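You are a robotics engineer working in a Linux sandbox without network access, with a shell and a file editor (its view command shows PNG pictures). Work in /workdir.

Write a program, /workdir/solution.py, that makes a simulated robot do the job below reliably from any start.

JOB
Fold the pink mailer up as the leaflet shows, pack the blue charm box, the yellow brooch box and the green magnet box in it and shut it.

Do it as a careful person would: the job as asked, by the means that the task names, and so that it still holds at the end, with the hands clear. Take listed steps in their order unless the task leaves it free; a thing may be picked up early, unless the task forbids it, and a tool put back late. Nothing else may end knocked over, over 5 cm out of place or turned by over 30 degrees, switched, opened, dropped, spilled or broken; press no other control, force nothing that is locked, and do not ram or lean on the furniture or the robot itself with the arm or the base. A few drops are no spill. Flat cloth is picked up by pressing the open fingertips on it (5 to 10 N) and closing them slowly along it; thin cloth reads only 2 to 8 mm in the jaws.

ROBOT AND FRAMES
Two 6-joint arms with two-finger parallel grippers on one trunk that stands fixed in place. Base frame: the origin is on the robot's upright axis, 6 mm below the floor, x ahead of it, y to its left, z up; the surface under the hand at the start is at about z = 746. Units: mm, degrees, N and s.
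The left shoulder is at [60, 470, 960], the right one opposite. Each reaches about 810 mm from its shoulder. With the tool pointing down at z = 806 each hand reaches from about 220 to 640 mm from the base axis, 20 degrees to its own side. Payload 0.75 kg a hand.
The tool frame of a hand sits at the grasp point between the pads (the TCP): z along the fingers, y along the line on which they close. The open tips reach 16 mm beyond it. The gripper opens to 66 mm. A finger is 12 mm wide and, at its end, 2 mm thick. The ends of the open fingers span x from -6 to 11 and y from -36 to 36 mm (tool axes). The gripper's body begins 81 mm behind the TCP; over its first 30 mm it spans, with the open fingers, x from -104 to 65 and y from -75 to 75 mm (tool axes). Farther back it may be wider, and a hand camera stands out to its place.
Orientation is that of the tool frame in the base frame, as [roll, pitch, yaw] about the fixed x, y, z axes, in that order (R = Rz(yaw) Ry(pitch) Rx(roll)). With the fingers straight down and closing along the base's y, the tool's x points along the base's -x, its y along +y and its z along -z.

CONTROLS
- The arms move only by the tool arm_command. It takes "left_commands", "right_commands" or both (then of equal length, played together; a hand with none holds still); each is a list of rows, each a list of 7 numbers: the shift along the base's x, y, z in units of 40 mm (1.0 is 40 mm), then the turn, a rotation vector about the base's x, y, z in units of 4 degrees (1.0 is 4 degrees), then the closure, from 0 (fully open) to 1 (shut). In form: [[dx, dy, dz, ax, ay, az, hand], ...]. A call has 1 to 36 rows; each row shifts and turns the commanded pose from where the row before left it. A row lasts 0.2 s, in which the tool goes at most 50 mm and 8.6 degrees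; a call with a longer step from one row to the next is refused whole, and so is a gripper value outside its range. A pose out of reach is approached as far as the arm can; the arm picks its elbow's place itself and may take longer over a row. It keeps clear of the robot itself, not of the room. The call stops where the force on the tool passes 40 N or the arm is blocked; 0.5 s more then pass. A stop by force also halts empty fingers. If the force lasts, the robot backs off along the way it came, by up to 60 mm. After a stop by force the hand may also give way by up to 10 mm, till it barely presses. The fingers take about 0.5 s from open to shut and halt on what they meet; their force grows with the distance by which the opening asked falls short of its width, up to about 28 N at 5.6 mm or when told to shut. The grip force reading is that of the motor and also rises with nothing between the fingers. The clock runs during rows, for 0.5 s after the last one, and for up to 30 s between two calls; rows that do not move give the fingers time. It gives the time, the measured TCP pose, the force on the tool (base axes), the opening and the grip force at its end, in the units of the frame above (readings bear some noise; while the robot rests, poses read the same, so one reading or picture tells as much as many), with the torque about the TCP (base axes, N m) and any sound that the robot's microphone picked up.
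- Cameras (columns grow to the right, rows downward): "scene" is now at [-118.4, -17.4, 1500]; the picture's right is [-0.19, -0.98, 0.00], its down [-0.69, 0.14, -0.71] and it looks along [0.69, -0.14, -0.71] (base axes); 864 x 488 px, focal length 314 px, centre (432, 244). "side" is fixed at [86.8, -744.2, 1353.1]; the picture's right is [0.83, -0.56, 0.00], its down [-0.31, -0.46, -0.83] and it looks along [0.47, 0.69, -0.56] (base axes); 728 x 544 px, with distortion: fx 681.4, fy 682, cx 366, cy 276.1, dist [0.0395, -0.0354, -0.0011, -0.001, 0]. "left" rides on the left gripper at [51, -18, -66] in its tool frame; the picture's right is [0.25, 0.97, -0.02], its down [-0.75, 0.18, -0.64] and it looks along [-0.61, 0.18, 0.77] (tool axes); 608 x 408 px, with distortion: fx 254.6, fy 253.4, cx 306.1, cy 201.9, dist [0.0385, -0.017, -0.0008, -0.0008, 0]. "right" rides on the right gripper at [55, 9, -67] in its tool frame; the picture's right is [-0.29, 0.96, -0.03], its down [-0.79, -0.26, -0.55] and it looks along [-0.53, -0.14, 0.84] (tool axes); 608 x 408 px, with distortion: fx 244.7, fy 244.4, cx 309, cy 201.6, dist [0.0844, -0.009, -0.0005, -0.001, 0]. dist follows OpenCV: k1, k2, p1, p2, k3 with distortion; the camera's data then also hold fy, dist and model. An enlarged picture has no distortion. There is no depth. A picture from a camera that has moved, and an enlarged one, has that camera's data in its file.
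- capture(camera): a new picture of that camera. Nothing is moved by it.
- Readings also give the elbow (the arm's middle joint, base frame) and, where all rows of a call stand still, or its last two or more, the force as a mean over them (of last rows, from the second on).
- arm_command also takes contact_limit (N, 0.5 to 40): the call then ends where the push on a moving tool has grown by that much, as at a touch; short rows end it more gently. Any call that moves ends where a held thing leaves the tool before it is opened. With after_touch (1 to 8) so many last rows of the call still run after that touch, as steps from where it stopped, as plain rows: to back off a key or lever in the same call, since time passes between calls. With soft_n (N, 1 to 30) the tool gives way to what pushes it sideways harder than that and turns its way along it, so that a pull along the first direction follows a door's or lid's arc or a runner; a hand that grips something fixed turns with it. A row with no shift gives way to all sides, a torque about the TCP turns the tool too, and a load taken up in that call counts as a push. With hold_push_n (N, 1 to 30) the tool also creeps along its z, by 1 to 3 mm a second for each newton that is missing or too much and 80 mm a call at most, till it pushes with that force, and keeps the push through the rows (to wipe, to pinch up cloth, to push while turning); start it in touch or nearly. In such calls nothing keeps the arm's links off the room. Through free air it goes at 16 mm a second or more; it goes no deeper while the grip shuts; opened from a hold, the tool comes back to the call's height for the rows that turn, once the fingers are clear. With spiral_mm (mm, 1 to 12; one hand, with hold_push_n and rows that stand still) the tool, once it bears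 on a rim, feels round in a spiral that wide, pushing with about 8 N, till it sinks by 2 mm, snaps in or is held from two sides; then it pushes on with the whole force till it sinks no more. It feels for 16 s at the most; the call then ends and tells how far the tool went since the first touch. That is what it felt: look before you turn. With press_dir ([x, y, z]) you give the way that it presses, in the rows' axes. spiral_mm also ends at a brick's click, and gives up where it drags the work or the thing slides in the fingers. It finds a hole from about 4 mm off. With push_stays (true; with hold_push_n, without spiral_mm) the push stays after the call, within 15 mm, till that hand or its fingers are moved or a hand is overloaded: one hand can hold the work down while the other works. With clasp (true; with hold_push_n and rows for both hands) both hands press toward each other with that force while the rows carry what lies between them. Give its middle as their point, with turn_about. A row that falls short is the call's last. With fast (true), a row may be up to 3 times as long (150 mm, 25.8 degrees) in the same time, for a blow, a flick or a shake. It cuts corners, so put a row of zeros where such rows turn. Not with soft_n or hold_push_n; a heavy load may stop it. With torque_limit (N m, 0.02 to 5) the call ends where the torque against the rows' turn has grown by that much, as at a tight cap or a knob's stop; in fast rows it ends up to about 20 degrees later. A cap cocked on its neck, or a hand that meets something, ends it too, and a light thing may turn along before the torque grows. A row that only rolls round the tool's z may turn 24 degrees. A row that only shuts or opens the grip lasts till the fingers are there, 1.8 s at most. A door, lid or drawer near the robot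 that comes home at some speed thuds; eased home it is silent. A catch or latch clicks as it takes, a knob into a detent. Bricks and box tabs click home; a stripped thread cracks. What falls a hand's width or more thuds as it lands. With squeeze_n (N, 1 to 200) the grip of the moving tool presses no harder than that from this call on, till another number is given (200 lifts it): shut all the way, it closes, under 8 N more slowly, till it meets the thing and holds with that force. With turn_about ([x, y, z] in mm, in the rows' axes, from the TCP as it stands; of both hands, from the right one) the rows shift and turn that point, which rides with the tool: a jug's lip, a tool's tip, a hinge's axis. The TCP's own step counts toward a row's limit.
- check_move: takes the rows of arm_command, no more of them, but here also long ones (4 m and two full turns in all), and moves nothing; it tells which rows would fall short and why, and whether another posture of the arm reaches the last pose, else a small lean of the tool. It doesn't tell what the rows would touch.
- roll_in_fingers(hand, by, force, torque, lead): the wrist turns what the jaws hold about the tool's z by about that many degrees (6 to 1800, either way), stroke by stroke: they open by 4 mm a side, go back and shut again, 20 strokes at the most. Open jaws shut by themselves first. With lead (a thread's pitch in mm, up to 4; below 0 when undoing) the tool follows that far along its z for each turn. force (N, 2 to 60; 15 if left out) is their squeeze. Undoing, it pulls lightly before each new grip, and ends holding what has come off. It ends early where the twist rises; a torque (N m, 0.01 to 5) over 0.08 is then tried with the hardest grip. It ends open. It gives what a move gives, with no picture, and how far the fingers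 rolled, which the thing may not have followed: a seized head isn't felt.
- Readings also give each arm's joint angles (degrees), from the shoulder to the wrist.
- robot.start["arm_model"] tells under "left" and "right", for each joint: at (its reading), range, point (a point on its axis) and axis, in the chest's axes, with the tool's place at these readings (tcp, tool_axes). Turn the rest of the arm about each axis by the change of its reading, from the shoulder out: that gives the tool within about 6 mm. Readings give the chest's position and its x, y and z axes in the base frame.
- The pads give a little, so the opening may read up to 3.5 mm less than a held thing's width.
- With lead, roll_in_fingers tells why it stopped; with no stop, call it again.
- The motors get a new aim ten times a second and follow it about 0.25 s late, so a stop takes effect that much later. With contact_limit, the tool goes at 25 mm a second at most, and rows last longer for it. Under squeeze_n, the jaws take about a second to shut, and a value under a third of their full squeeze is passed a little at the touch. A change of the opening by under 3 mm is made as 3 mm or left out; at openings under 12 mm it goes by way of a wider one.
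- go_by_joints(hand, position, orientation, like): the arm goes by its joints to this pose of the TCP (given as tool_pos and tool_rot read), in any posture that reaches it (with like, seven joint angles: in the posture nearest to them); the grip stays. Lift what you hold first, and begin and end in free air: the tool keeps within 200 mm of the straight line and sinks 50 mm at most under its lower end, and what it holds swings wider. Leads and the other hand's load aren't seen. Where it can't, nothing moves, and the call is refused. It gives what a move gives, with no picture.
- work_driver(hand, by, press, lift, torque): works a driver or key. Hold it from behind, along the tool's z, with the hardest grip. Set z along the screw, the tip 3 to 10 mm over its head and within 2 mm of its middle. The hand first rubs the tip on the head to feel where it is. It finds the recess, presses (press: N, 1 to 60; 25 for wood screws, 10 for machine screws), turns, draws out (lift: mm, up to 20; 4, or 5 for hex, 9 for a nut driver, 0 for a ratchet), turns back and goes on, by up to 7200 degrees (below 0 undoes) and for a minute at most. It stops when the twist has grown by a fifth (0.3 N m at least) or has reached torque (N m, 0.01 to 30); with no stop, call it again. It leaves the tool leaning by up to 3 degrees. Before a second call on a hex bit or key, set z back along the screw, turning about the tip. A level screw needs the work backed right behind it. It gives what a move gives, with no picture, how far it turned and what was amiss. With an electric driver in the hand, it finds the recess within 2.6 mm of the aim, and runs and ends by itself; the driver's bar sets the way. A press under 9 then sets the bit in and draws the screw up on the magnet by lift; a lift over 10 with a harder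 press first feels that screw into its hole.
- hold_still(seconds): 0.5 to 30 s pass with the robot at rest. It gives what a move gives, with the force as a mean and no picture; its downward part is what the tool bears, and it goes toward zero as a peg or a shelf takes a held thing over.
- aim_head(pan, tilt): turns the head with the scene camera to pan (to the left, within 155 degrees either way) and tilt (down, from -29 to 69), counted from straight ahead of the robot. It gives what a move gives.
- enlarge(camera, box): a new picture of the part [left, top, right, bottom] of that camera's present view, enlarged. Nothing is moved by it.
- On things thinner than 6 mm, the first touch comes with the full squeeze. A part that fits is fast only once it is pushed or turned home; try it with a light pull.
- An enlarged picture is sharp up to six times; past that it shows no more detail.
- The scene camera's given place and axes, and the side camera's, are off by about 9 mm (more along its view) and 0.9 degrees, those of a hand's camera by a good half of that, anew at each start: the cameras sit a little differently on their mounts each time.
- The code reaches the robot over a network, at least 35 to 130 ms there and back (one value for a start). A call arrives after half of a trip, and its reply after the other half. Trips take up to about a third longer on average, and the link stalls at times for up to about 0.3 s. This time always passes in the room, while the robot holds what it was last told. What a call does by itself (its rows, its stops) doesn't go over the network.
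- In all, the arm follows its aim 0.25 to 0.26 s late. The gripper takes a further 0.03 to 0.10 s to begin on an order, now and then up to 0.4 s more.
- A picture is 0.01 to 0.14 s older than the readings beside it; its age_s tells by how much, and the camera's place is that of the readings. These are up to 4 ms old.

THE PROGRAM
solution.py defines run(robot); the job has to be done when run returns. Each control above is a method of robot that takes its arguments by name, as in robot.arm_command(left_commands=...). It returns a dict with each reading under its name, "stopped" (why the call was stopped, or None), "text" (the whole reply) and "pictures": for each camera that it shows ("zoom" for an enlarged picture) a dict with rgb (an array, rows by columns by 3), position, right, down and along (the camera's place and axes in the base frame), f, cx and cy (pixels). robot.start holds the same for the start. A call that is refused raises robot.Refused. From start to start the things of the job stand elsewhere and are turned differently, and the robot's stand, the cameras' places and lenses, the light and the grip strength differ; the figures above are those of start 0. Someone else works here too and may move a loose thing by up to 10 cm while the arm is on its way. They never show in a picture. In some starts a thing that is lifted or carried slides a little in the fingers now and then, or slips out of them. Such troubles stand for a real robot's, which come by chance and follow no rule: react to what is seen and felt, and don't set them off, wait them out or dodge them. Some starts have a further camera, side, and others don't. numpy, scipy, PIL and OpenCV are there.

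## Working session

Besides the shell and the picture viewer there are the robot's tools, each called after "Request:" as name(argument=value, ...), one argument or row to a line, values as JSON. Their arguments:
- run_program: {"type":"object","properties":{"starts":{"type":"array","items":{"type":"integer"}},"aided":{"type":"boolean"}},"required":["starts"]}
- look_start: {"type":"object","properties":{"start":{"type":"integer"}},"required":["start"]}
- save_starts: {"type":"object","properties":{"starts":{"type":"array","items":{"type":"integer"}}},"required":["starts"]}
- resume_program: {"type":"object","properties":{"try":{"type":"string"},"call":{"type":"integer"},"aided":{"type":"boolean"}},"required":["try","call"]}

Start 0 reads:
time: 0.0
left_tool_pos: [340.3, 98.0, 983.5]
left_tool_rot: [179.3, -0.5, 179.9]
left_force: [-0.4, 0.7, -0.3]
left_moment: [0.0, -0.02, 0.0]
left_grip_width: 65.9
left_finger_force: 0.1
left_joint angles: [53.0, 22.6, 0.0, 73.3, 0.0, 84.9, 52.9]
left_elbow: [163.0, 334.0, 1213.9]
right_tool_pos: [356.8, -218.5, 1070.3]
right_tool_rot: [-179.4, -0.6, -179.9]
right_force: [-0.6, 0.4, -0.3]
right_moment: [0.01, 0.02, 0.03]
right_grip_width: 65.9
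right_finger_force: 0.0
right_joint angles: [40.3, 6.4, 0.0, 80.1, 0.0, 94.4, 40.2]
right_elbow: [131.2, -410.0, 1252.1]
chest position: [0.1, 0.1, 959.9]
chest axes: [[1.0, -0.0001, 0.0], [0.0001, 1.0, 0.0], [0.0, 0.0, 1.0]]
head pan, tilt: [-11.1, 45.0]
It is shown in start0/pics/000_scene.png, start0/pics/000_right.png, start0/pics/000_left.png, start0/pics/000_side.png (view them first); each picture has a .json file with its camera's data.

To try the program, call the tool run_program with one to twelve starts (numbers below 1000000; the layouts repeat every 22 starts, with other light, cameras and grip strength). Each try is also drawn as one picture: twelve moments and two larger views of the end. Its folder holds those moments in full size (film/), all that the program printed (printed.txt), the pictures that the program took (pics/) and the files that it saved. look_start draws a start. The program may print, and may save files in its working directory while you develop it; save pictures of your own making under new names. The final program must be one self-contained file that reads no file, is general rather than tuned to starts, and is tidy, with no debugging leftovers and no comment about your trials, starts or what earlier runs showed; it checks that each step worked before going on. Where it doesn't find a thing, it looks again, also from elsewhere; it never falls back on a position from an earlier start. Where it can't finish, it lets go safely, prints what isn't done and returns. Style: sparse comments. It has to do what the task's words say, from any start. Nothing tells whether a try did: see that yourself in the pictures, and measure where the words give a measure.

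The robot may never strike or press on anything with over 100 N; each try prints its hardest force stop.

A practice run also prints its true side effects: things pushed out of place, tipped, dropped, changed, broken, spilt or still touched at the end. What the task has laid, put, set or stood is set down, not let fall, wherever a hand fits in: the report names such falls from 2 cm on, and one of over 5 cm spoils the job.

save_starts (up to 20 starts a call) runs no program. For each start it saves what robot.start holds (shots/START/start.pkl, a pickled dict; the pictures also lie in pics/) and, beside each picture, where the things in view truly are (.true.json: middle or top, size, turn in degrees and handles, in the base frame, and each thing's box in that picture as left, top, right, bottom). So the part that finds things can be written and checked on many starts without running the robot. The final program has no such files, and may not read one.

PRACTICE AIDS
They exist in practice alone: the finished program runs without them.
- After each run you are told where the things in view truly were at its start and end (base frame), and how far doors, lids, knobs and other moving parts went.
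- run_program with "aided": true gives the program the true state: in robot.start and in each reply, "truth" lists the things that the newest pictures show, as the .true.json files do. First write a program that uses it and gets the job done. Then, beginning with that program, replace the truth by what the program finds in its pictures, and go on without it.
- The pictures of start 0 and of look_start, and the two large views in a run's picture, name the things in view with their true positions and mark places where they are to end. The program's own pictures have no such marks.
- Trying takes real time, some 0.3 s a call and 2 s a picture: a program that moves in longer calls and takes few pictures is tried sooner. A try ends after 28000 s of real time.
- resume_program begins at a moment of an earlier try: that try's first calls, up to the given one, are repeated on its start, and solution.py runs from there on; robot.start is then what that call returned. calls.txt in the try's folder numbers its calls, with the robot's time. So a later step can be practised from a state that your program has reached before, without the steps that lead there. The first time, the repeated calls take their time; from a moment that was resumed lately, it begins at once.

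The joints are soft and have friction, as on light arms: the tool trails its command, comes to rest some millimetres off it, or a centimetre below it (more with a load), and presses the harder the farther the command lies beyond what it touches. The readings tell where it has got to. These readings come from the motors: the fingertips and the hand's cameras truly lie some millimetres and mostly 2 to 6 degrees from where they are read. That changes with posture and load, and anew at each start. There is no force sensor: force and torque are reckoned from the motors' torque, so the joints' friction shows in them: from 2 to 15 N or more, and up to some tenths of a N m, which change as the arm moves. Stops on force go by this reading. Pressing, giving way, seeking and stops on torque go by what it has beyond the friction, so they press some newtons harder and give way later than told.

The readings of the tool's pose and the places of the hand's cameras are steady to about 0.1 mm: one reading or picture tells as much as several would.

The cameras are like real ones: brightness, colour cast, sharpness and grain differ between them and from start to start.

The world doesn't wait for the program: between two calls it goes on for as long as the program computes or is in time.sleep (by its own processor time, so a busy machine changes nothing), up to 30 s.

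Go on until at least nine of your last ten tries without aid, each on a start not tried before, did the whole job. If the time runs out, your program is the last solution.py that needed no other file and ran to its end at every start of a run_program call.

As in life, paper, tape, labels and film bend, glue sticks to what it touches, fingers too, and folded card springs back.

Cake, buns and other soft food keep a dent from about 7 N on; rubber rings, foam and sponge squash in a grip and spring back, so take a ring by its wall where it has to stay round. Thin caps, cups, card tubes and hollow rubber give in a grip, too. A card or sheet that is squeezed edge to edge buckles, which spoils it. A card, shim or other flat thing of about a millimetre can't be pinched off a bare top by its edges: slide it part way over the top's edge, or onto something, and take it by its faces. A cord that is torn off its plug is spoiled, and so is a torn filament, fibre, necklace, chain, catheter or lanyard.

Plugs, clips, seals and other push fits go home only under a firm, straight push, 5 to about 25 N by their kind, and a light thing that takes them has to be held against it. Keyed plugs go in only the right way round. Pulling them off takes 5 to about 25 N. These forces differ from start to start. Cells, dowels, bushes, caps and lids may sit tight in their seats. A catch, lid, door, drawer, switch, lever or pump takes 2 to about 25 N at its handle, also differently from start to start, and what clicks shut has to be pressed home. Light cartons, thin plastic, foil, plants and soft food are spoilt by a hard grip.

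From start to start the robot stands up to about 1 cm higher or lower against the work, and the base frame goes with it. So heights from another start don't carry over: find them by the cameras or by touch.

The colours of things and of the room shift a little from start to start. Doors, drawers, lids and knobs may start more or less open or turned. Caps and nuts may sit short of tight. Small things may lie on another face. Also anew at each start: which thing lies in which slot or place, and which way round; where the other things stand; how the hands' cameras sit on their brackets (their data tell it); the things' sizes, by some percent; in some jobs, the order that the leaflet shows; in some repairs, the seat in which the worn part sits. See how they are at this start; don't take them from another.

```bash
cd /workdir; ls -laR . | head -50; cat start0/pics/*.json; nproc; free -g; python3 -V
```

```text
.:
total 16
drwxr-xr-x  4 agent agent 4096 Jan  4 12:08 .
drwxr-xr-x 22 root  root  4096 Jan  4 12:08 ..
drwxr-xr-x  2 agent agent 4096 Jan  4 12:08 pics
drwxr-xr-x  3 agent agent 4096 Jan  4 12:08 start0

./pics:
total 8
drwxr-xr-x 2 agent agent 4096 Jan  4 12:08 .
drwxr-xr-x 4 agent agent 4096 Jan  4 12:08 ..

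./start0:
total 12
drwxr-xr-x 3 agent agent 4096 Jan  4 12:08 .
drwxr-xr-x 4 agent agent 4096 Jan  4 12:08 ..
drwxr-xr-x 2 agent agent 4096 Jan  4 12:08 pics

./start0/pics:
total 1888
drwxr-xr-x 2 agent agent   4096 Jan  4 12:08 .
drwxr-xr-x 3 agent agent   4096 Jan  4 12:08 ..
-rw-r--r-- 1 agent agent    274 Jan  1  1970 000_left.json
-rw-r--r-- 1 agent agent 295662 Jan  1  1970 000_left.png
-rw-r--r-- 1 agent agent    275 Jan  1  1970 000_right.json
-rw-r--r-- 1 agent agent 367688 Jan  1  1970 000_right.png
-rw-r--r-- 1 agent agent    197 Jan  1  1970 000_scene.json
-rw-r--r-- 1 agent agent 651091 Jan  1  1970 000_scene.png
-rw-r--r-- 1 agent agent    274 Jan  1  1970 000_side.json
-rw-r--r-- 1 agent agent 585782 Jan  1  1970 000_side.png
{"position": [291.0, 79.1, 1048.6], "right": [-0.2506, 0.9674, 0.0384], "down": [0.7541, 0.1701, 0.6344], "along": [0.6071, 0.1879, -0.7721], "f": 254.6, "cx": 306.1, "cy": 201.9, "fy": 253.4, "dist": [0.0385, -0.017, -0.0008, -0.0008, 0], "model": "radial", "age_s": 0.027}{"position": [301.8, -209.3, 1137.9], "right": [0.2947, 0.9555, 0.0185], "down": [0.8007, -0.2574, 0.541], "along": [0.5217, -0.1446, -0.8408], "f": 244.7, "cx": 309.0, "cy": 201.6, "fy": 244.4, "dist": [0.0844, -0.009, -0.0005, -0.001, 0], "model": "radial", "age_s": 0.036}{"position": [-118.4, -17.4, 1500.0], "right": [-0.1925, -0.9813, 0.0], "down": [-0.6945, 0.1362, -0.7065], "along": [0.6933, -0.136, -0.7077], "f": 314.1, "cx": 432.0, "cy": 244.0, "age_s": 0.039}{"position": [86.8, -744.2, 1353.1], "right": [0.8266, -0.5628, 0.0], "down": [-0.3139, -0.461, -0.8301], "along": [0.4672, 0.6861, -0.5577], "f": 681.4, "cx": 366.0, "cy": 276.1, "fy": 682.0, "dist": [0.0395, -0.0354, -0.0011, -0.001, 0], "model": "radial", "age_s": 0.118}2
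               total        used        free      shared  buff/cache   available
Mem:               3           0           3           0           0           3
Swap:              0           0           0
Python 3.13.15
```

View /workdir/start0/pics/000_scene.png

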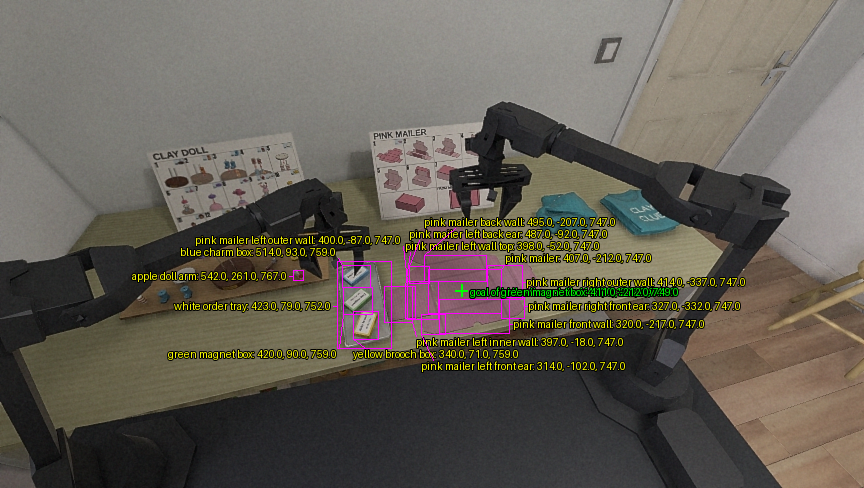

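View /workdir/start0/pics/000_right.png

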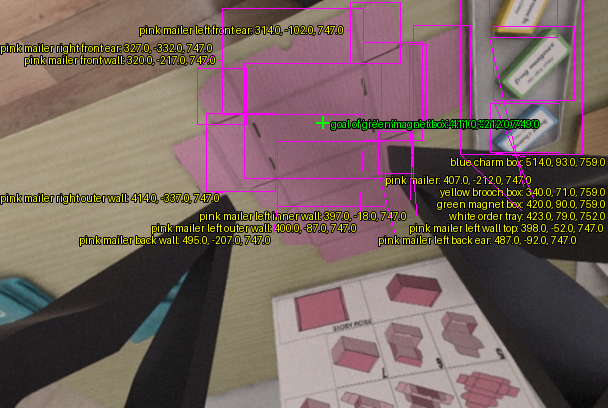

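View /workdir/start0/pics/000_left.png

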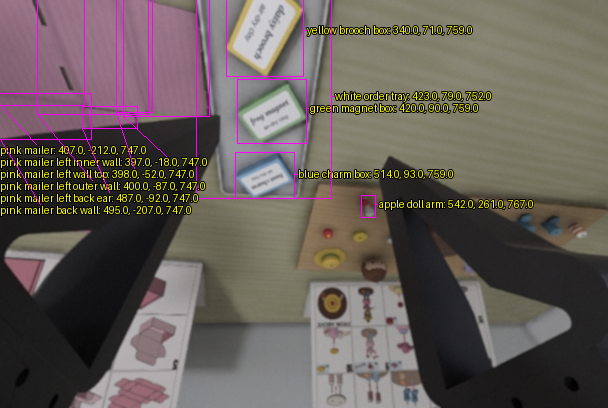

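View /workdir/start0/pics/000_side.png

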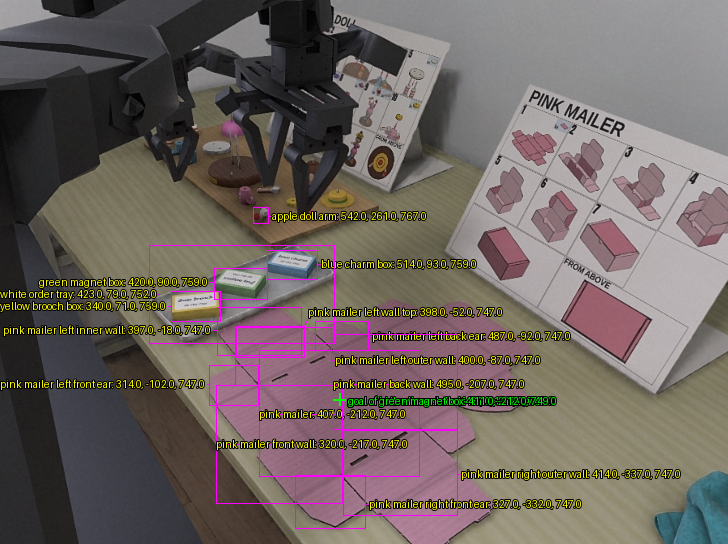

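Request:
save_starts(
  starts=[0,1,2,3,4,5,6,7,8,9,10,11],
)

```text
shots/0: start.pkl, pics/000_scene.true.json, pics/000_right.true.json, pics/000_left.true.json, pics/000_side.true.json
shots/1: start.pkl, pics/000_scene.true.json, pics/000_right.true.json, pics/000_left.true.json, pics/000_side.true.json
shots/2: start.pkl, pics/000_scene.true.json, pics/000_right.true.json, pics/000_left.true.json, pics/000_side.true.json
shots/3: start.pkl, pics/000_scene.true.json, pics/000_right.true.json, pics/000_left.true.json, pics/000_side.true.json
shots/4: start.pkl, pics/000_scene.true.json, pics/000_right.true.json, pics/000_left.true.json, pics/000_side.true.json
shots/5: start.pkl, pics/000_scene.true.json, pics/000_right.true.json, pics/000_left.true.json, pics/000_side.true.json
shots/6: start.pkl, pics/000_scene.true.json, pics/000_right.true.json, pics/000_left.true.json, pics/000_side.true.json
shots/7: start.pkl, pics/000_scene.true.json, pics/000_right.true.json, pics/000_left.true.json, pics/000_side.true.json
shots/8: start.pkl, pics/000_scene.true.json, pics/000_right.true.json, pics/000_left.true.json, pics/000_side.true.json
shots/9: start.pkl, pics/000_scene.true.json, pics/000_right.true.json, pics/000_left.true.json, pics/000_side.true.json
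shots/10: start.pkl, pics/000_scene.true.json, pics/000_right.true.json, pics/000_left.true.json, pics/000_side.true.json
shots/11: start.pkl, pics/000_scene.true.json, pics/000_right.true.json, pics/000_left.true.json, pics/000_side.true.json
```

Request:
save_starts(
  starts=[12,13,14,15,16,17,18,19,20,21],
)

```text
shots/12: start.pkl, pics/000_scene.true.json, pics/000_right.true.json, pics/000_left.true.json, pics/000_side.true.json
shots/13: start.pkl, pics/000_scene.true.json, pics/000_right.true.json, pics/000_left.true.json, pics/000_side.true.json
shots/14: start.pkl, pics/000_scene.true.json, pics/000_right.true.json, pics/000_left.true.json, pics/000_side.true.json
shots/15: start.pkl, pics/000_scene.true.json, pics/000_right.true.json, pics/000_left.true.json, pics/000_side.true.json
shots/16: start.pkl, pics/000_scene.true.json, pics/000_right.true.json, pics/000_left.true.json, pics/000_side.true.json
shots/17: start.pkl, pics/000_scene.true.json, pics/000_right.true.json, pics/000_left.true.json, pics/000_side.true.json
shots/18: start.pkl, pics/000_scene.true.json, pics/000_right.true.json, pics/000_left.true.json, pics/000_side.true.json
shots/19: start.pkl, pics/000_scene.true.json, pics/000_right.true.json, pics/000_left.true.json, pics/000_side.true.json
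shots/20: start.pkl, pics/000_scene.true.json, pics/000_right.true.json, pics/000_left.true.json, pics/000_side.true.json
shots/21: start.pkl, pics/000_scene.true.json, pics/000_right.true.json, pics/000_left.true.json, pics/000_side.true.json
```

```bash
cd /workdir; ls -R shots/0; cat shots/0/pics/000_scene.true.json; python3 -c "
import pickle
d=pickle.load(open('shots/0/start.pkl','rb'))
for k,v in d.items():
    if k!='pictures': print(k,':',v)
for k,v in d['pictures'].items():
    print(k,{a:b for a,b in v.items() if a!='rgb'})
"; pip list 2>/dev/null
```

```text
shots/0:
pics
start.pkl

shots/0/pics:
000_left.json
000_left.png
000_left.true.json
000_right.json
000_right.png
000_right.true.json
000_scene.json
000_scene.png
000_scene.true.json
000_side.json
000_side.png
000_side.true.json
{"time_s": 0.0, "things": [{"name": "pink mailer", "centre": [407.0, -212.0, 747.0], "size": [186.0, 113.0, 3.0], "yaw": -87.0, "tilt": 0, "foot_top_z": [746.0, 749.0], "box": [428, 269, 501, 313]}, {"name": "blue charm box", "centre": [514.0, 93.0, 759.0], "size": [68.0, 44.0, 17.0], "yaw": -51.0, "tilt": 0, "foot_top_z": [750.0, 767.0], "box": [342, 265, 370, 287]}, {"name": "pink mailer inside", "top": [411.0, -212.0, 749.0], "size": [142.0, 86.0], "yaw": -87.0}, {"name": "yellow brooch box", "centre": [340.0, 71.0, 759.0], "size": [68.0, 44.0, 17.0], "yaw": -22.0, "tilt": 0, "foot_top_z": [750.0, 767.0], "box": [353, 311, 378, 339]}, {"name": "green magnet box", "centre": [420.0, 90.0, 759.0], "size": [68.0, 44.0, 17.0], "yaw": 131.0, "tilt": 0, "foot_top_z": [750.0, 767.0], "box": [343, 287, 372, 314]}, {"name": "white order tray", "centre": [423.0, 79.0, 752.0], "size": [116.0, 266.0, 13.0], "yaw": -85.0, "tilt": 0, "foot_top_z": [746.0, 759.0], "box": [337, 261, 391, 348]},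 {"name": "pink mailer left inner wall", "centre": [397.0, -18.0, 747.0], "handles": [[395.0, 5.0, 747.0]], "moves": "turns", "axis": [1.0, 0.06, 0.0], "pivot": [398.0, -49.0, 747.0], "now": 0.0, "shut_open": [90.0, 0.0], "box": [384, 286, 412, 322]}, {"name": "pink mailer left wall top", "centre": [398.0, -52.0, 747.0], "moves": "turns", "axis": [1.0, 0.06, 0.0], "pivot": [399.0, -56.0, 747.0], "now": 0.0, "shut_open": [90.0, 0.0], "box": [405, 286, 415, 318]}, {"name": "pink mailer left outer wall", "centre": [400.0, -87.0, 747.0], "moves": "turns", "axis": [1.0, 0.06, 0.0], "pivot": [402.0, -119.0, 747.0], "now": -0.0, "shut_open": [90.0, 0.0], "box": [407, 281, 438, 319]}, {"name": "pink mailer left front ear", "centre": [314.0, -102.0, 747.0], "handles": [[317.0, -82.0, 747.0]], "moves": "turns", "axis": [1.0, 0.06, 0.0], "pivot": [314.0, -127.0, 747.0], "now": -0.0, "shut_open": [90.0, 0.0], "box": [421, 314, 445, 334]}, {"name": "pink mailer front wall", "centre": [320.0, -217.0, 747.0], "moves": "turns", "axis": [-0.06, 1.0, 0.0], "pivot": [351.0, -215.0, 747.0], "now": 0.0, "shut_open": [90.0, 0.0], "box": [439, 299, 509, 333]}, {"name": "pink mailer left back ear", "centre": [487.0, -92.0, 747.0], "handles": [[483.0, -73.0, 747.0]], "moves": "turns", "axis": [1.0, 0.06, 0.0], "pivot": [491.0, -117.0, 747.0], "now": 0.0, "shut_open": [90.0, 0.0], "box": [409, 266, 429, 283]}, {"name": "apple doll arm", "centre": [542.0, 261.0, 767.0], "size": [32.0, 40.0, 20.0], "yaw": -87.0, "tilt": 0, "foot_top_z": [757.0, 777.0], "box": [293, 270, 303, 280]}, {"name": "pink mailer right front ear", "centre": [327.0, -332.0, 747.0], "handles": [[332.0, -351.0, 747.0]], "moves": "turns", "axis": [-1.0, -0.06, 0.0], "pivot": [324.0, -307.0, 747.0], "now": -0.0, "shut_open": [90.0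, 0.0], "box": [501, 297, 524, 318]}, {"name": "pink mailer right outer wall", "centre": [414.0, -337.0, 747.0], "moves": "turns", "axis": [-1.0, -0.06, 0.0], "pivot": [412.0, -305.0, 747.0], "now": -0.0, "shut_open": [90.0, 0.0], "box": [487, 265, 522, 299]}, {"name": "pink mailer back wall", "centre": [495.0, -207.0, 747.0], "moves": "turns", "axis": [0.06, -1.0, 0.0], "pivot": [464.0, -209.0, 747.0], "now": -0.0, "shut_open": [90.0, 0.0], "box": [424, 255, 486, 281]}]}stopped : None
text : time: 0.0
left_tool_pos: [340.3, 98.0, 983.5]
left_tool_rot: [179.3, -0.5, 179.9]
left_force: [-0.4, 0.7, -0.3]
left_moment: [0.0, -0.02, 0.0]
left_grip_width: 65.9
left_finger_force: 0.1
left_joint angles: [53.0, 22.6, 0.0, 73.3, 0.0, 84.9, 52.9]
left_elbow: [163.0, 334.0, 1213.9]
right_tool_pos: [356.8, -218.5, 1070.3]
right_tool_rot: [-179.4, -0.6, -179.9]
right_force: [-0.6, 0.4, -0.3]
right_moment: [0.01, 0.02, 0.03]
right_grip_width: 65.9
right_finger_force: 0.0
right_joint angles: [40.3, 6.4, 0.0, 80.1, 0.0, 94.4, 40.2]
right_elbow: [131.2, -410.0, 1252.1]
chest position: [0.1, 0.1, 959.9]
chest axes: [[1.0, -0.0001, 0.0], [0.0001, 1.0, 0.0], [0.0, 0.0, 1.0]]
head pan, tilt: [-11.1, 45.0]
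time : 0.0
left_tool_pos : [340.3, 98.0, 983.5]
left_tool_rot : [179.3, -0.5, 179.9]
left_force : [-0.4, 0.7, -0.3]
left_moment : [0.0, -0.02, 0.0]
left_grip_width : 65.9
left_finger_force : 0.1
left_joint angles : [53.0, 22.6, 0.0, 73.3, 0.0, 84.9, 52.9]
left_elbow : [163.0, 334.0, 1213.9]
right_tool_pos : [356.8, -218.5, 1070.3]
right_tool_rot : [-179.4, -0.6, -179.9]
right_force : [-0.6, 0.4, -0.3]
right_moment : [0.01, 0.02, 0.03]
right_grip_width : 65.9
right_finger_force : 0.0
right_joint angles : [40.3, 6.4, 0.0, 80.1, 0.0, 94.4, 40.2]
right_elbow : [131.2, -410.0, 1252.1]
chest position : [0.1, 0.1, 959.9]
chest axes : [[1.0, -0.0001, 0.0], [0.0001, 1.0, 0.0], [0.0, 0.0, 1.0]]
head pan, tilt : [-11.1, 45.0]
arm_model : {'left': {'at': [53.0, 22.62, 0.0, 73.29, 0.02, 84.95, 52.89], 'range': [[-175.0, 175.0], [-104.0, 70.0], [0.0, 0.0], [2.0, 178.0], [-175.0, 175.0], [-105.0, 126.0], [-175.0, 175.0]], 'point': [[60.0, 470.0, -48.1], [60.0, 470.0, 0.0], [60.0, 470.0, 0.0], [162.5, 334.0, 254.0], [282.3, 175.1, 233.4], [342.1, 95.7, 223.1], [341.2, 96.9, 118.4]], 'axis': [[0.0, 0.0, -1.0], [0.7986, 0.6019, 0.0], [0.0, 0.0, 0.0], [0.7986, 0.6019, 0.0], [-0.5987, 0.7943, 0.103], [0.7986, 0.6019, -0.0003], [0.0092, -0.0118, 0.9999]], 'slides': [False, False, False, False, False, False, False], 'tcp': [340.4, 98.0, 23.4], 'tool_axes': [[-1.0, 0.001, 0.0084], [0.0011, 0.9999, 0.0118], [-0.0084, 0.0118, -0.9999]]}, 'right': {'at': [40.29, 6.39, 0.0, 80.07, -0.02, 94.39, 40.18], 'range': [[-175.0, 175.0], [-104.0, 70.0], [0.0, 0.0], [2.0, 178.0], [-175.0, 175.0], [-105.0, 126.0], [-175.0, 175.0]], 'point': [[60.0, -470.0, -48.0], [60.0, -470.0, 0.0], [60.0, -470.0, 0.0], [130.6, -410.1, 291.5], [282.9, -281.1, 303.9], [359.0, -216.5, 310.0], [357.9, -217.5, 205.3]], 'axis':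 [[0.0, 0.0, 1.0], [-0.6466, 0.7628, 0.0], [0.0, 0.0, 0.0], [-0.6466, 0.7628, 0.0], [0.7613, 0.6454, 0.0618], [-0.6466, 0.7628, -0.0004], [-0.0111, -0.0099, -0.9999]], 'slides': [False, False, False, False, False, False, False], 'tcp': [356.9, -218.5, 110.3], 'tool_axes': [[-0.9999, -0.0011, 0.0103], [-0.0012, 1.0, -0.0099], [-0.0103, -0.0099, -0.9999]]}}
scene {'position': array([-118.4,  -17.4, 1500. ]), 'right': array([-0.1925, -0.9813,  0.    ]), 'down': array([-0.6945,  0.1362, -0.7065]), 'along': array([ 0.6933, -0.136 , -0.7077]), 'f': 314.1, 'cx': 432.0, 'cy': 244.0, 'age_s': 0.039}
right {'position': array([ 301.8, -209.3, 1137.9]), 'right': array([0.2947, 0.9555, 0.0185]), 'down': array([ 0.8007, -0.2574,  0.541 ]), 'along': array([ 0.5217, -0.1446, -0.8408]), 'f': 244.7, 'cx': 309.0, 'cy': 201.6, 'fy': 244.4, 'dist': array([ 0.0844, -0.009 , -0.0005, -0.001 ,  0.    ]), 'model': 'radial', 'age_s': 0.036}
left {'position': array([ 291. ,   79.1, 1048.6]), 'right': array([-0.2506,  0.9674,  0.0384]), 'down': array([0.7541, 0.1701, 0.6344]), 'along': array([ 0.6071,  0.1879, -0.7721]), 'f': 254.6, 'cx': 306.1, 'cy': 201.9, 'fy': 253.4, 'dist': array([ 0.0385, -0.017 , -0.0008, -0.0008,  0.    ]), 'model': 'radial', 'age_s': 0.027}
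side {'position': array([  86.8, -744.2, 1353.1]), 'right': array([ 0.8266, -0.5628,  0.    ]), 'down': array([-0.3139, -0.461 , -0.8301]), 'along': array([ 0.4672,  0.6861, -0.5577]), 'f': 681.4, 'cx': 366.0, 'cy': 276.1, 'fy': 682.0, 'dist': array([ 0.0395, -0.0354, -0.0011, -0.001 ,  0.    ]), 'model': 'radial', 'age_s': 0.118}
```

View /workdir/shots/0/pics/000_side.png

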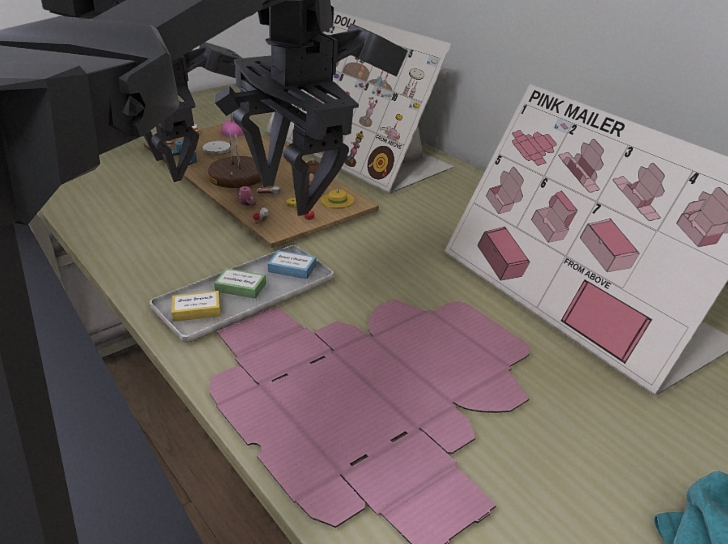

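```bash
cd /workdir; python3 -c "
import json,glob,pickle
for s in range(22):
    T={}
    for f in glob.glob(f'shots/{s}/pics/*.true.json'):
        for t in json.load(open(f))['things']: T[t['name']]=t
    d=pickle.load(open(f'shots/{s}/start.pkl','rb'))
    print(s,list(d['pictures']),d['left_tool_pos'],d['right_tool_pos'],d['head pan, tilt'])
    for n in ['pink mailer','pink mailer inside','white order tray','blue charm box','yellow brooch box','green magnet box']:
        t=T.get(n)
        if t: print('   ',n,t.get('centre',t.get('top')),t['size'],t['yaw'],t.get('foot_top_z'))
    if s==0:
        for n,t in T.items(): print({k:v for k,v in t.items() if k!='box'})
    print('   ',[n for n in T if 'mailer' not in n and 'box' not in n])
"
python3 -c "
from PIL import Image
for k in range(2):
    W=Image.new('RGB',(4*500,3*330))
    for i in range(12):
        s=k*12+i
        if s>21: break
        im=Image.open(f'/workdir/shots/{s}/pics/000_scene.png').crop((180,70,680,400))
        W.paste(im,((i%4)*500,(i//4)*330))
    W.save(f'/workdir/pics/all{k}.png')
"
```

```text
0 ['scene', 'right', 'left', 'side'] [340.3, 98.0, 983.5] [356.8, -218.5, 1070.3] [-11.1, 45.0]
    pink mailer [407.0, -212.0, 747.0] [186.0, 113.0, 3.0] -87.0 [746.0, 749.0]
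    pink mailer inside [411.0, -212.0, 749.0] [142.0, 86.0] -87.0 None
    white order tray [423.0, 79.0, 752.0] [116.0, 266.0, 13.0] -85.0 [746.0, 759.0]
    blue charm box [514.0, 93.0, 759.0] [68.0, 44.0, 17.0] -51.0 [750.0, 767.0]
    yellow brooch box [340.0, 71.0, 759.0] [68.0, 44.0, 17.0] -22.0 [750.0, 767.0]
    green magnet box [420.0, 90.0, 759.0] [68.0, 44.0, 17.0] 131.0 [750.0, 767.0]
{'name': 'pink mailer', 'centre': [407.0, -212.0, 747.0], 'size': [186.0, 113.0, 3.0], 'yaw': -87.0, 'tilt': 0, 'foot_top_z': [746.0, 749.0]}
{'name': 'blue charm box', 'centre': [514.0, 93.0, 759.0], 'size': [68.0, 44.0, 17.0], 'yaw': -51.0, 'tilt': 0, 'foot_top_z': [750.0, 767.0]}
{'name': 'pink mailer inside', 'top': [411.0, -212.0, 749.0], 'size': [142.0, 86.0], 'yaw': -87.0}
{'name': 'yellow brooch box', 'centre': [340.0, 71.0, 759.0], 'size': [68.0, 44.0, 17.0], 'yaw': -22.0, 'tilt': 0, 'foot_top_z': [750.0, 767.0]}
{'name': 'green magnet box', 'centre': [420.0, 90.0, 759.0], 'size': [68.0, 44.0, 17.0], 'yaw': 131.0, 'tilt': 0, 'foot_top_z': [750.0, 767.0]}
{'name': 'white order tray', 'centre': [423.0, 79.0, 752.0], 'size': [116.0, 266.0, 13.0], 'yaw': -85.0, 'tilt': 0, 'foot_top_z': [746.0, 759.0]}
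{'name': 'pink mailer left inner wall', 'centre': [397.0, -18.0, 747.0], 'handles': [[395.0, 5.0, 747.0]], 'moves': 'turns', 'axis': [1.0, 0.06, 0.0], 'pivot': [398.0, -49.0, 747.0], 'now': 0.0, 'shut_open': [90.0, 0.0]}
{'name': 'pink mailer left wall top', 'centre': [398.0, -52.0, 747.0], 'moves': 'turns', 'axis': [1.0, 0.06, 0.0], 'pivot': [399.0, -56.0, 747.0], 'now': 0.0, 'shut_open': [90.0, 0.0]}
{'name': 'pink mailer left outer wall', 'centre': [400.0, -87.0, 747.0], 'moves': 'turns', 'axis': [1.0, 0.06, 0.0], 'pivot': [402.0, -119.0, 747.0], 'now': -0.0, 'shut_open': [90.0, 0.0]}
{'name': 'pink mailer left front ear', 'centre': [314.0, -102.0, 747.0], 'handles': [[317.0, -82.0, 747.0]], 'moves': 'turns', 'axis': [1.0, 0.06, 0.0], 'pivot': [314.0, -127.0, 747.0], 'now': -0.0, 'shut_open': [90.0, 0.0]}
{'name': 'pink mailer front wall', 'centre': [320.0, -217.0, 747.0], 'moves': 'turns', 'axis': [-0.06, 1.0, 0.0], 'pivot': [351.0, -215.0, 747.0], 'now': 0.0, 'shut_open': [90.0, 0.0]}
{'name': 'pink mailer left back ear', 'centre': [487.0, -92.0, 747.0], 'handles': [[483.0, -73.0, 747.0]], 'moves': 'turns', 'axis': [1.0, 0.06, 0.0], 'pivot': [491.0, -117.0, 747.0], 'now': 0.0, 'shut_open': [90.0, 0.0]}
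{'name': 'apple doll arm', 'centre': [542.0, 261.0, 767.0], 'size': [32.0, 40.0, 20.0], 'yaw': -87.0, 'tilt': 0, 'foot_top_z': [757.0, 777.0]}
{'name': 'pink mailer right front ear', 'centre': [327.0, -332.0, 747.0], 'handles': [[332.0, -351.0, 747.0]], 'moves': 'turns', 'axis': [-1.0, -0.06, 0.0], 'pivot': [324.0, -307.0, 747.0], 'now': -0.0, 'shut_open': [90.0, 0.0]}
{'name': 'pink mailer right outer wall', 'centre': [414.0, -337.0, 747.0], 'moves': 'turns', 'axis': [-1.0, -0.06, 0.0], 'pivot': [412.0, -305.0, 747.0], 'now': -0.0, 'shut_open': [90.0, 0.0]}
{'name': 'pink mailer back wall', 'centre': [495.0, -207.0, 747.0], 'moves': 'turns', 'axis': [0.06, -1.0, 0.0], 'pivot': [464.0, -209.0, 747.0], 'now': -0.0, 'shut_open': [90.0, 0.0]}
    ['white order tray', 'apple doll arm']
1 ['scene', 'right', 'left', 'side'] [325.3, 140.1, 995.6] [313.4, -164.8, 1050.6] [-19.3, 48.7]
    pink mailer [328.0, -200.0, 740.0] [186.0, 113.0, 3.0] -97.0 [738.0, 741.0]
    pink mailer inside [332.0, -200.0, 741.0] [142.0, 86.0] -97.0 None
    white order tray [328.0, 162.0, 744.0] [113.0, 245.0, 13.0] 147.0 [738.0, 751.0]
    blue charm box [357.0, 235.0, 751.0] [65.0, 42.0, 17.0] 132.0 [742.0, 760.0]
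    yellow brooch box [285.0, 113.0, 751.0] [65.0, 42.0, 17.0] 52.0 [742.0, 760.0]
    green magnet box [322.0, 180.0, 751.0] [65.0, 42.0, 17.0] 125.0 [742.0, 760.0]
    ['white order tray', 'apple doll arm', 'red hat flower']
2 ['scene', 'right', 'left', 'side'] [347.2, 65.4, 993.4] [342.9, -312.0, 1020.6] [-16.1, 63.3]
    pink mailer [372.0, -267.0, 734.0] [186.0, 113.0, 3.0] -108.0 [732.0, 735.0]
    pink mailer inside [376.0, -268.0, 735.0] [142.0, 86.0] -108.0 None
    white order tray [299.0, 47.0, 738.0] [114.0, 250.0, 11.0] -89.0 [732.0, 743.0]
    blue charm box [302.0, 51.0, 745.0] [67.0, 43.0, 19.0] 89.0 [736.0, 755.0]
    yellow brooch box [371.0, 60.0, 745.0] [67.0, 43.0, 19.0] 106.0 [736.0, 755.0]
    green magnet box [230.0, 27.0, 745.0] [67.0, 43.0, 19.0] -87.0 [736.0, 755.0]
    ['white order tray', 'apple doll arm', 'red hat flower']
3 ['scene', 'right', 'left', 'side'] [347.1, 69.0, 981.6] [343.5, -239.4, 1043.0] [-1.1, 53.5]
    pink mailer [404.0, -231.0, 735.0] [186.0, 113.0, 3.0] -104.0 [733.0, 736.0]
    pink mailer inside [408.0, -232.0, 736.0] [142.0, 86.0] -104.0 None
    white order tray [440.0, 59.0, 739.0] [125.0, 231.0, 11.0] 79.0 [733.0, 744.0]
    blue charm box [519.0, 41.0, 746.0] [71.0, 46.0, 18.0] -116.0 [737.0, 755.0]
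    yellow brooch box [358.0, 82.0, 746.0] [71.0, 46.0, 18.0] -101.0 [737.0, 755.0]
    green magnet box [436.0, 68.0, 746.0] [71.0, 46.0, 18.0] 82.0 [737.0, 755.0]
    ['white order tray', 'apple doll arm']
4 ['scene', 'right', 'left', 'side'] [342.5, 88.4, 1008.9] [372.9, -188.1, 997.0] [-21.4, 48.3]
    pink mailer [352.0, -175.0, 738.0] [186.0, 113.0, 3.0] -107.0 [736.0, 739.0]
    pink mailer inside [356.0, -176.0, 739.0] [142.0, 86.0] -107.0 None
    white order tray [344.0, 126.0, 742.0] [113.0, 241.0, 11.0] -96.0 [736.0, 747.0]
    blue charm box [356.0, 130.0, 749.0] [66.0, 43.0, 18.0] -27.0 [740.0, 758.0]
    yellow brooch box [432.0, 106.0, 749.0] [66.0, 43.0, 18.0] 86.0 [740.0, 758.0]
    green magnet box [269.0, 134.0, 749.0] [66.0, 43.0, 18.0] 88.0 [740.0, 758.0]
    ['white order tray']
5 ['scene', 'right', 'left', 'side'] [343.3, 89.4, 1031.5] [323.5, -143.7, 1002.1] [5.2, 54.4]
    pink mailer [306.0, -220.0, 736.0] [186.0, 113.0, 3.0] -100.0 [735.0, 738.0]
    pink mailer inside [310.0, -221.0, 738.0] [142.0, 86.0] -100.0 None
    white order tray [330.0, 182.0, 741.0] [127.0, 248.0, 13.0] -23.0 [735.0, 748.0]
    blue charm box [308.0, 103.0, 748.0] [64.0, 42.0, 19.0] -125.0 [739.0, 758.0]
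    yellow brooch box [350.0, 237.0, 748.0] [64.0, 42.0, 19.0] 151.0 [739.0, 758.0]
    green magnet box [330.0, 182.0, 748.0] [64.0, 42.0, 19.0] -22.0 [739.0, 758.0]
    ['white order tray']
6 ['scene', 'right', 'left', 'side'] [347.3, 66.6, 993.8] [393.3, -347.3, 1064.1] [9.5, 44.2]
    pink mailer [410.0, -276.0, 751.0] [186.0, 113.0, 3.0] -31.0 [749.0, 752.0]
    pink mailer inside [413.0, -272.0, 752.0] [142.0, 86.0] -31.0 None
    white order tray [426.0, 68.0, 755.0] [112.0, 256.0, 11.0] -76.0 [749.0, 761.0]
    blue charm box [426.0, 77.0, 763.0] [66.0, 43.0, 19.0] 74.0 [753.0, 773.0]
    yellow brooch box [506.0, 64.0, 763.0] [66.0, 43.0, 19.0] 4.0 [753.0, 773.0]
    green magnet box [361.0, 48.0, 763.0] [66.0, 43.0, 19.0] 92.0 [753.0, 773.0]
    ['white order tray']
7 ['scene', 'right', 'left', 'side'] [268.2, 111.1, 1065.5] [321.5, -148.0, 1067.3] [-5.6, 54.4]
    pink mailer [392.0, -240.0, 751.0] [186.0, 113.0, 3.0] -118.0 [750.0, 753.0]
    pink mailer inside [396.0, -242.0, 753.0] [142.0, 86.0] -118.0 None
    white order tray [400.0, 159.0, 756.0] [114.0, 265.0, 13.0] -178.0 [750.0, 763.0]
    blue charm box [404.0, 68.0, 763.0] [67.0, 43.0, 19.0] 159.0 [754.0, 773.0]
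    yellow brooch box [400.0, 159.0, 763.0] [67.0, 43.0, 19.0] 41.0 [754.0, 773.0]
    green magnet box [397.0, 242.0, 763.0] [67.0, 43.0, 19.0] 118.0 [754.0, 773.0]
    ['white order tray']
8 ['scene', 'right', 'left', 'side'] [280.7, 72.2, 1063.4] [336.5, -248.1, 1049.2] [-15.7, 63.2]
    pink mailer [382.0, -274.0, 749.0] [186.0, 113.0, 3.0] -105.0 [747.0, 750.0]
    pink mailer inside [386.0, -275.0, 750.0] [142.0, 86.0] -105.0 None
    white order tray [371.0, 116.0, 753.0] [121.0, 258.0, 12.0] 175.0 [747.0, 759.0]
    blue charm box [364.0, 36.0, 761.0] [70.0, 45.0, 19.0] 144.0 [751.0, 770.0]
    yellow brooch box [371.0, 110.0, 761.0] [70.0, 45.0, 19.0] -3.0 [751.0, 770.0]
    green magnet box [364.0, 187.0, 761.0] [70.0, 45.0, 19.0] -46.0 [751.0, 770.0]
    ['white order tray']
9 ['scene', 'right', 'left', 'side'] [379.3, 176.3, 1005.9] [330.3, -126.6, 1009.6] [16.3, 64.0]
    pink mailer [449.0, -196.0, 747.0] [186.0, 113.0, 3.0] -124.0 [746.0, 749.0]
    pink mailer inside [453.0, -198.0, 749.0] [142.0, 86.0] -124.0 None
    white order tray [409.0, 194.0, 752.0] [111.0, 234.0, 12.0] -154.0 [746.0, 758.0]
    blue charm box [423.0, 126.0, 759.0] [66.0, 43.0, 19.0] -150.0 [750.0, 769.0]
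    yellow brooch box [387.0, 268.0, 759.0] [66.0, 43.0, 19.0] -67.0 [750.0, 769.0]
    green magnet box [423.0, 197.0, 759.0] [66.0, 43.0, 19.0] 13.0 [750.0, 769.0]
    ['white order tray', 'apple doll arm']
10 ['scene', 'right', 'left', 'side'] [351.5, 44.8, 1013.6] [373.5, -381.0, 1053.5] [-34.6, 48.3]
    pink mailer [334.0, -254.0, 745.0] [186.0, 113.0, 3.0] -146.0 [743.0, 746.0]
    pink mailer inside [336.0, -257.0, 746.0] [142.0, 86.0] -146.0 None
    white order tray [438.0, 14.0, 749.0] [123.0, 256.0, 12.0] -98.0 [743.0, 755.0]
    blue charm box [521.0, -2.0, 756.0] [66.0, 43.0, 17.0] 43.0 [747.0, 765.0]
    yellow brooch box [446.0, 15.0, 756.0] [66.0, 43.0, 17.0] -136.0 [747.0, 765.0]
    green magnet box [348.0, 4.0, 756.0] [66.0, 43.0, 17.0] -22.0 [747.0, 765.0]
    ['white order tray']
11 ['scene', 'right', 'left', 'side'] [340.8, 96.9, 1026.7] [350.9, -228.2, 1038.0] [-13.1, 50.6]
    pink mailer [408.0, -236.0, 742.0] [186.0, 113.0, 3.0] -84.0 [740.0, 743.0]
    pink mailer inside [412.0, -236.0, 743.0] [142.0, 86.0] -84.0 None
    white order tray [373.0, 149.0, 746.0] [125.0, 253.0, 12.0] 176.0 [740.0, 752.0]
    blue charm box [378.0, 71.0, 753.0] [71.0, 46.0, 17.0] 121.0 [744.0, 761.0]
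    yellow brooch box [367.0, 228.0, 753.0] [71.0, 46.0, 17.0] -158.0 [744.0, 761.0]
    green magnet box [357.0, 153.0, 753.0] [71.0, 46.0, 17.0] -171.0 [744.0, 761.0]
    ['white order tray', 'apple doll arm']
12 ['scene', 'right', 'left', 'side'] [288.6, -19.6, 989.3] [314.3, -386.2, 978.5] [0.6, 49.9]
    pink mailer [328.0, -362.0, 738.0] [186.0, 113.0, 3.0] -75.0 [736.0, 739.0]
    pink mailer inside [332.0, -361.0, 739.0] [142.0, 86.0] -75.0 None
    white order tray [405.0, -45.0, 742.0] [117.0, 240.0, 12.0] -102.0 [736.0, 748.0]
    blue charm box [329.0, -16.0, 749.0] [73.0, 47.0, 18.0] -96.0 [740.0, 758.0]
    yellow brooch box [483.0, -66.0, 749.0] [73.0, 47.0, 18.0] 97.0 [740.0, 758.0]
    green magnet box [413.0, -34.0, 749.0] [73.0, 47.0, 18.0] 94.0 [740.0, 758.0]
    ['white order tray']
13 ['scene', 'right', 'left', 'side'] [285.0, -52.1, 955.1] [276.0, -379.9, 1026.1] [-22.3, 62.3]
    pink mailer [353.0, -433.0, 751.0] [186.0, 113.0, 3.0] -53.0 [749.0, 752.0]
    pink mailer inside [356.0, -430.0, 752.0] [142.0, 86.0] -53.0 None
    white order tray [360.0, 26.0, 756.0] [113.0, 251.0, 13.0] -29.0 [749.0, 762.0]
    blue charm box [414.0, 86.0, 762.0] [63.0, 41.0, 17.0] 133.0 [753.0, 770.0]
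    yellow brooch box [371.0, 16.0, 762.0] [63.0, 41.0, 17.0] 30.0 [753.0, 770.0]
    green magnet box [333.0, -46.0, 762.0] [63.0, 41.0, 17.0] -44.0 [753.0, 770.0]
    ['white order tray']
14 ['scene', 'right', 'left', 'side'] [287.1, 41.5, 1052.1] [400.8, -328.9, 1024.8] [3.5, 56.8]
    pink mailer [378.0, -296.0, 742.0] [186.0, 113.0, 3.0] -74.0 [741.0, 744.0]
    pink mailer inside [382.0, -295.0, 744.0] [142.0, 86.0] -74.0 None
    white order tray [390.0, 4.0, 747.0] [122.0, 264.0, 12.0] -107.0 [741.0, 753.0]
    blue charm box [304.0, 39.0, 754.0] [63.0, 41.0, 19.0] 95.0 [745.0, 763.0]
    yellow brooch box [471.0, -40.0, 754.0] [63.0, 41.0, 19.0] -19.0 [745.0, 763.0]
    green magnet box [392.0, 29.0, 754.0] [63.0, 41.0, 19.0] 7.0 [745.0, 763.0]
    ['white order tray']
15 ['scene', 'right', 'left', 'side'] [283.4, 63.4, 1073.5] [352.3, -224.8, 1000.5] [-20.8, 56.9]
    pink mailer [469.0, -234.0, 747.0] [186.0, 113.0, 3.0] -113.0 [746.0, 749.0]
    pink mailer inside [473.0, -235.0, 749.0] [142.0, 86.0] -113.0 None
    blue charm box [454.0, 153.0, 759.0] [68.0, 44.0, 17.0] -159.0 [750.0, 767.0]
    yellow brooch box [463.0, 219.0, 759.0] [68.0, 44.0, 17.0] -158.0 [750.0, 767.0]
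    green magnet box [421.0, 80.0, 759.0] [68.0, 44.0, 17.0] 20.0 [750.0, 767.0]
    []
16 ['scene', 'right', 'left', 'side'] [352.6, 31.5, 983.6] [428.5, -390.7, 1027.5] [-12.3, 57.6]
    pink mailer [368.0, -335.0, 744.0] [186.0, 113.0, 3.0] -84.0 [742.0, 745.0]
    pink mailer inside [372.0, -334.0, 745.0] [142.0, 86.0] -84.0 None
    white order tray [437.0, -4.0, 749.0] [126.0, 255.0, 13.0] -113.0 [742.0, 755.0]
    blue charm box [423.0, -22.0, 756.0] [64.0, 42.0, 19.0] -24.0 [747.0, 765.0]
    yellow brooch box [522.0, -44.0, 756.0] [64.0, 42.0, 19.0] -104.0 [747.0, 765.0]
    green magnet box [360.0, 38.0, 756.0] [64.0, 42.0, 19.0] 50.0 [747.0, 765.0]
    ['white order tray']
17 ['scene', 'right', 'left', 'side'] [344.2, 238.5, 1060.6] [336.9, -109.3, 1048.5] [26.0, 68.8]
    pink mailer [333.0, -138.0, 745.0] [186.0, 113.0, 3.0] -79.0 [743.0, 746.0]
    pink mailer inside [337.0, -137.0, 746.0] [142.0, 86.0] -79.0 None
    white order tray [324.0, 245.0, 750.0] [111.0, 234.0, 13.0] -172.0 [743.0, 756.0]
    blue charm box [324.0, 245.0, 757.0] [71.0, 46.0, 19.0] -154.0 [747.0, 767.0]
    yellow brooch box [317.0, 311.0, 757.0] [71.0, 46.0, 19.0] 34.0 [747.0, 767.0]
    green magnet box [346.0, 181.0, 757.0] [71.0, 46.0, 19.0] -169.0 [747.0, 767.0]
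    ['white order tray', 'apple doll arm']
18 ['scene', 'right', 'left', 'side'] [351.0, 48.4, 1020.7] [352.6, -329.9, 1003.5] [-19.0, 60.0]
    pink mailer [384.0, -319.0, 732.0] [186.0, 113.0, 3.0] -117.0 [731.0, 734.0]
    pink mailer inside [387.0, -321.0, 734.0] [142.0, 86.0] -117.0 None
    white order tray [409.0, 61.0, 737.0] [118.0, 250.0, 12.0] -96.0 [731.0, 743.0]
    blue charm box [340.0, 68.0, 744.0] [65.0, 42.0, 18.0] -77.0 [735.0, 753.0]
    yellow brooch box [398.0, 66.0, 744.0] [65.0, 42.0, 18.0] 100.0 [735.0, 753.0]
    green magnet box [471.0, 61.0, 744.0] [65.0, 42.0, 18.0] 107.0 [735.0, 753.0]
    ['white order tray']
19 ['scene', 'right', 'left', 'side'] [288.2, -25.0, 947.6] [350.8, -453.2, 981.9] [-13.7, 53.0]
    pink mailer [397.0, -326.0, 744.0] [186.0, 113.0, 3.0] -72.0 [742.0, 745.0]
    pink mailer inside [401.0, -325.0, 745.0] [142.0, 86.0] -72.0 None
    white order tray [367.0, -21.0, 748.0] [126.0, 269.0, 12.0] -77.0 [742.0, 754.0]
    blue charm box [296.0, -60.0, 756.0] [68.0, 44.0, 19.0] -65.0 [746.0, 765.0]
    yellow brooch box [458.0, -19.0, 756.0] [68.0, 44.0, 19.0] 121.0 [746.0, 765.0]
    green magnet box [372.0, -26.0, 756.0] [68.0, 44.0, 19.0] -80.0 [746.0, 765.0]
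    ['white order tray']
20 ['scene', 'right', 'left', 'side'] [381.8, 171.4, 989.7] [370.3, -193.4, 1010.6] [-6.2, 48.4]
    pink mailer [378.0, -159.0, 738.0] [186.0, 113.0, 3.0] -94.0 [737.0, 740.0]
    pink mailer inside [382.0, -160.0, 740.0] [142.0, 86.0] -94.0 None
    white order tray [340.0, 142.0, 742.0] [126.0, 254.0, 12.0] -80.0 [737.0, 748.0]
    blue charm box [413.0, 171.0, 749.0] [72.0, 47.0, 17.0] 142.0 [740.0, 757.0]
    yellow brooch box [276.0, 110.0, 749.0] [72.0, 47.0, 17.0] 105.0 [740.0, 757.0]
    green magnet box [336.0, 129.0, 749.0] [72.0, 47.0, 17.0] 107.0 [740.0, 757.0]
    ['white order tray', 'apple doll arm', 'red hat flower']
21 ['scene', 'right', 'left', 'side'] [337.1, 110.4, 1043.8] [469.0, -314.1, 996.7] [-18.4, 57.7]
    pink mailer [430.0, -229.0, 736.0] [186.0, 113.0, 3.0] -94.0 [735.0, 738.0]
    pink mailer inside [434.0, -230.0, 738.0] [142.0, 86.0] -94.0 None
    white order tray [377.0, 139.0, 740.0] [123.0, 241.0, 11.0] -164.0 [735.0, 746.0]
    blue charm box [357.0, 211.0, 747.0] [66.0, 43.0, 17.0] 145.0 [739.0, 756.0]
    yellow brooch box [387.0, 67.0, 747.0] [66.0, 43.0, 17.0] -127.0 [739.0, 756.0]
    green magnet box [377.0, 139.0, 747.0] [66.0, 43.0, 17.0] -168.0 [739.0, 756.0]
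    ['white order tray']
```

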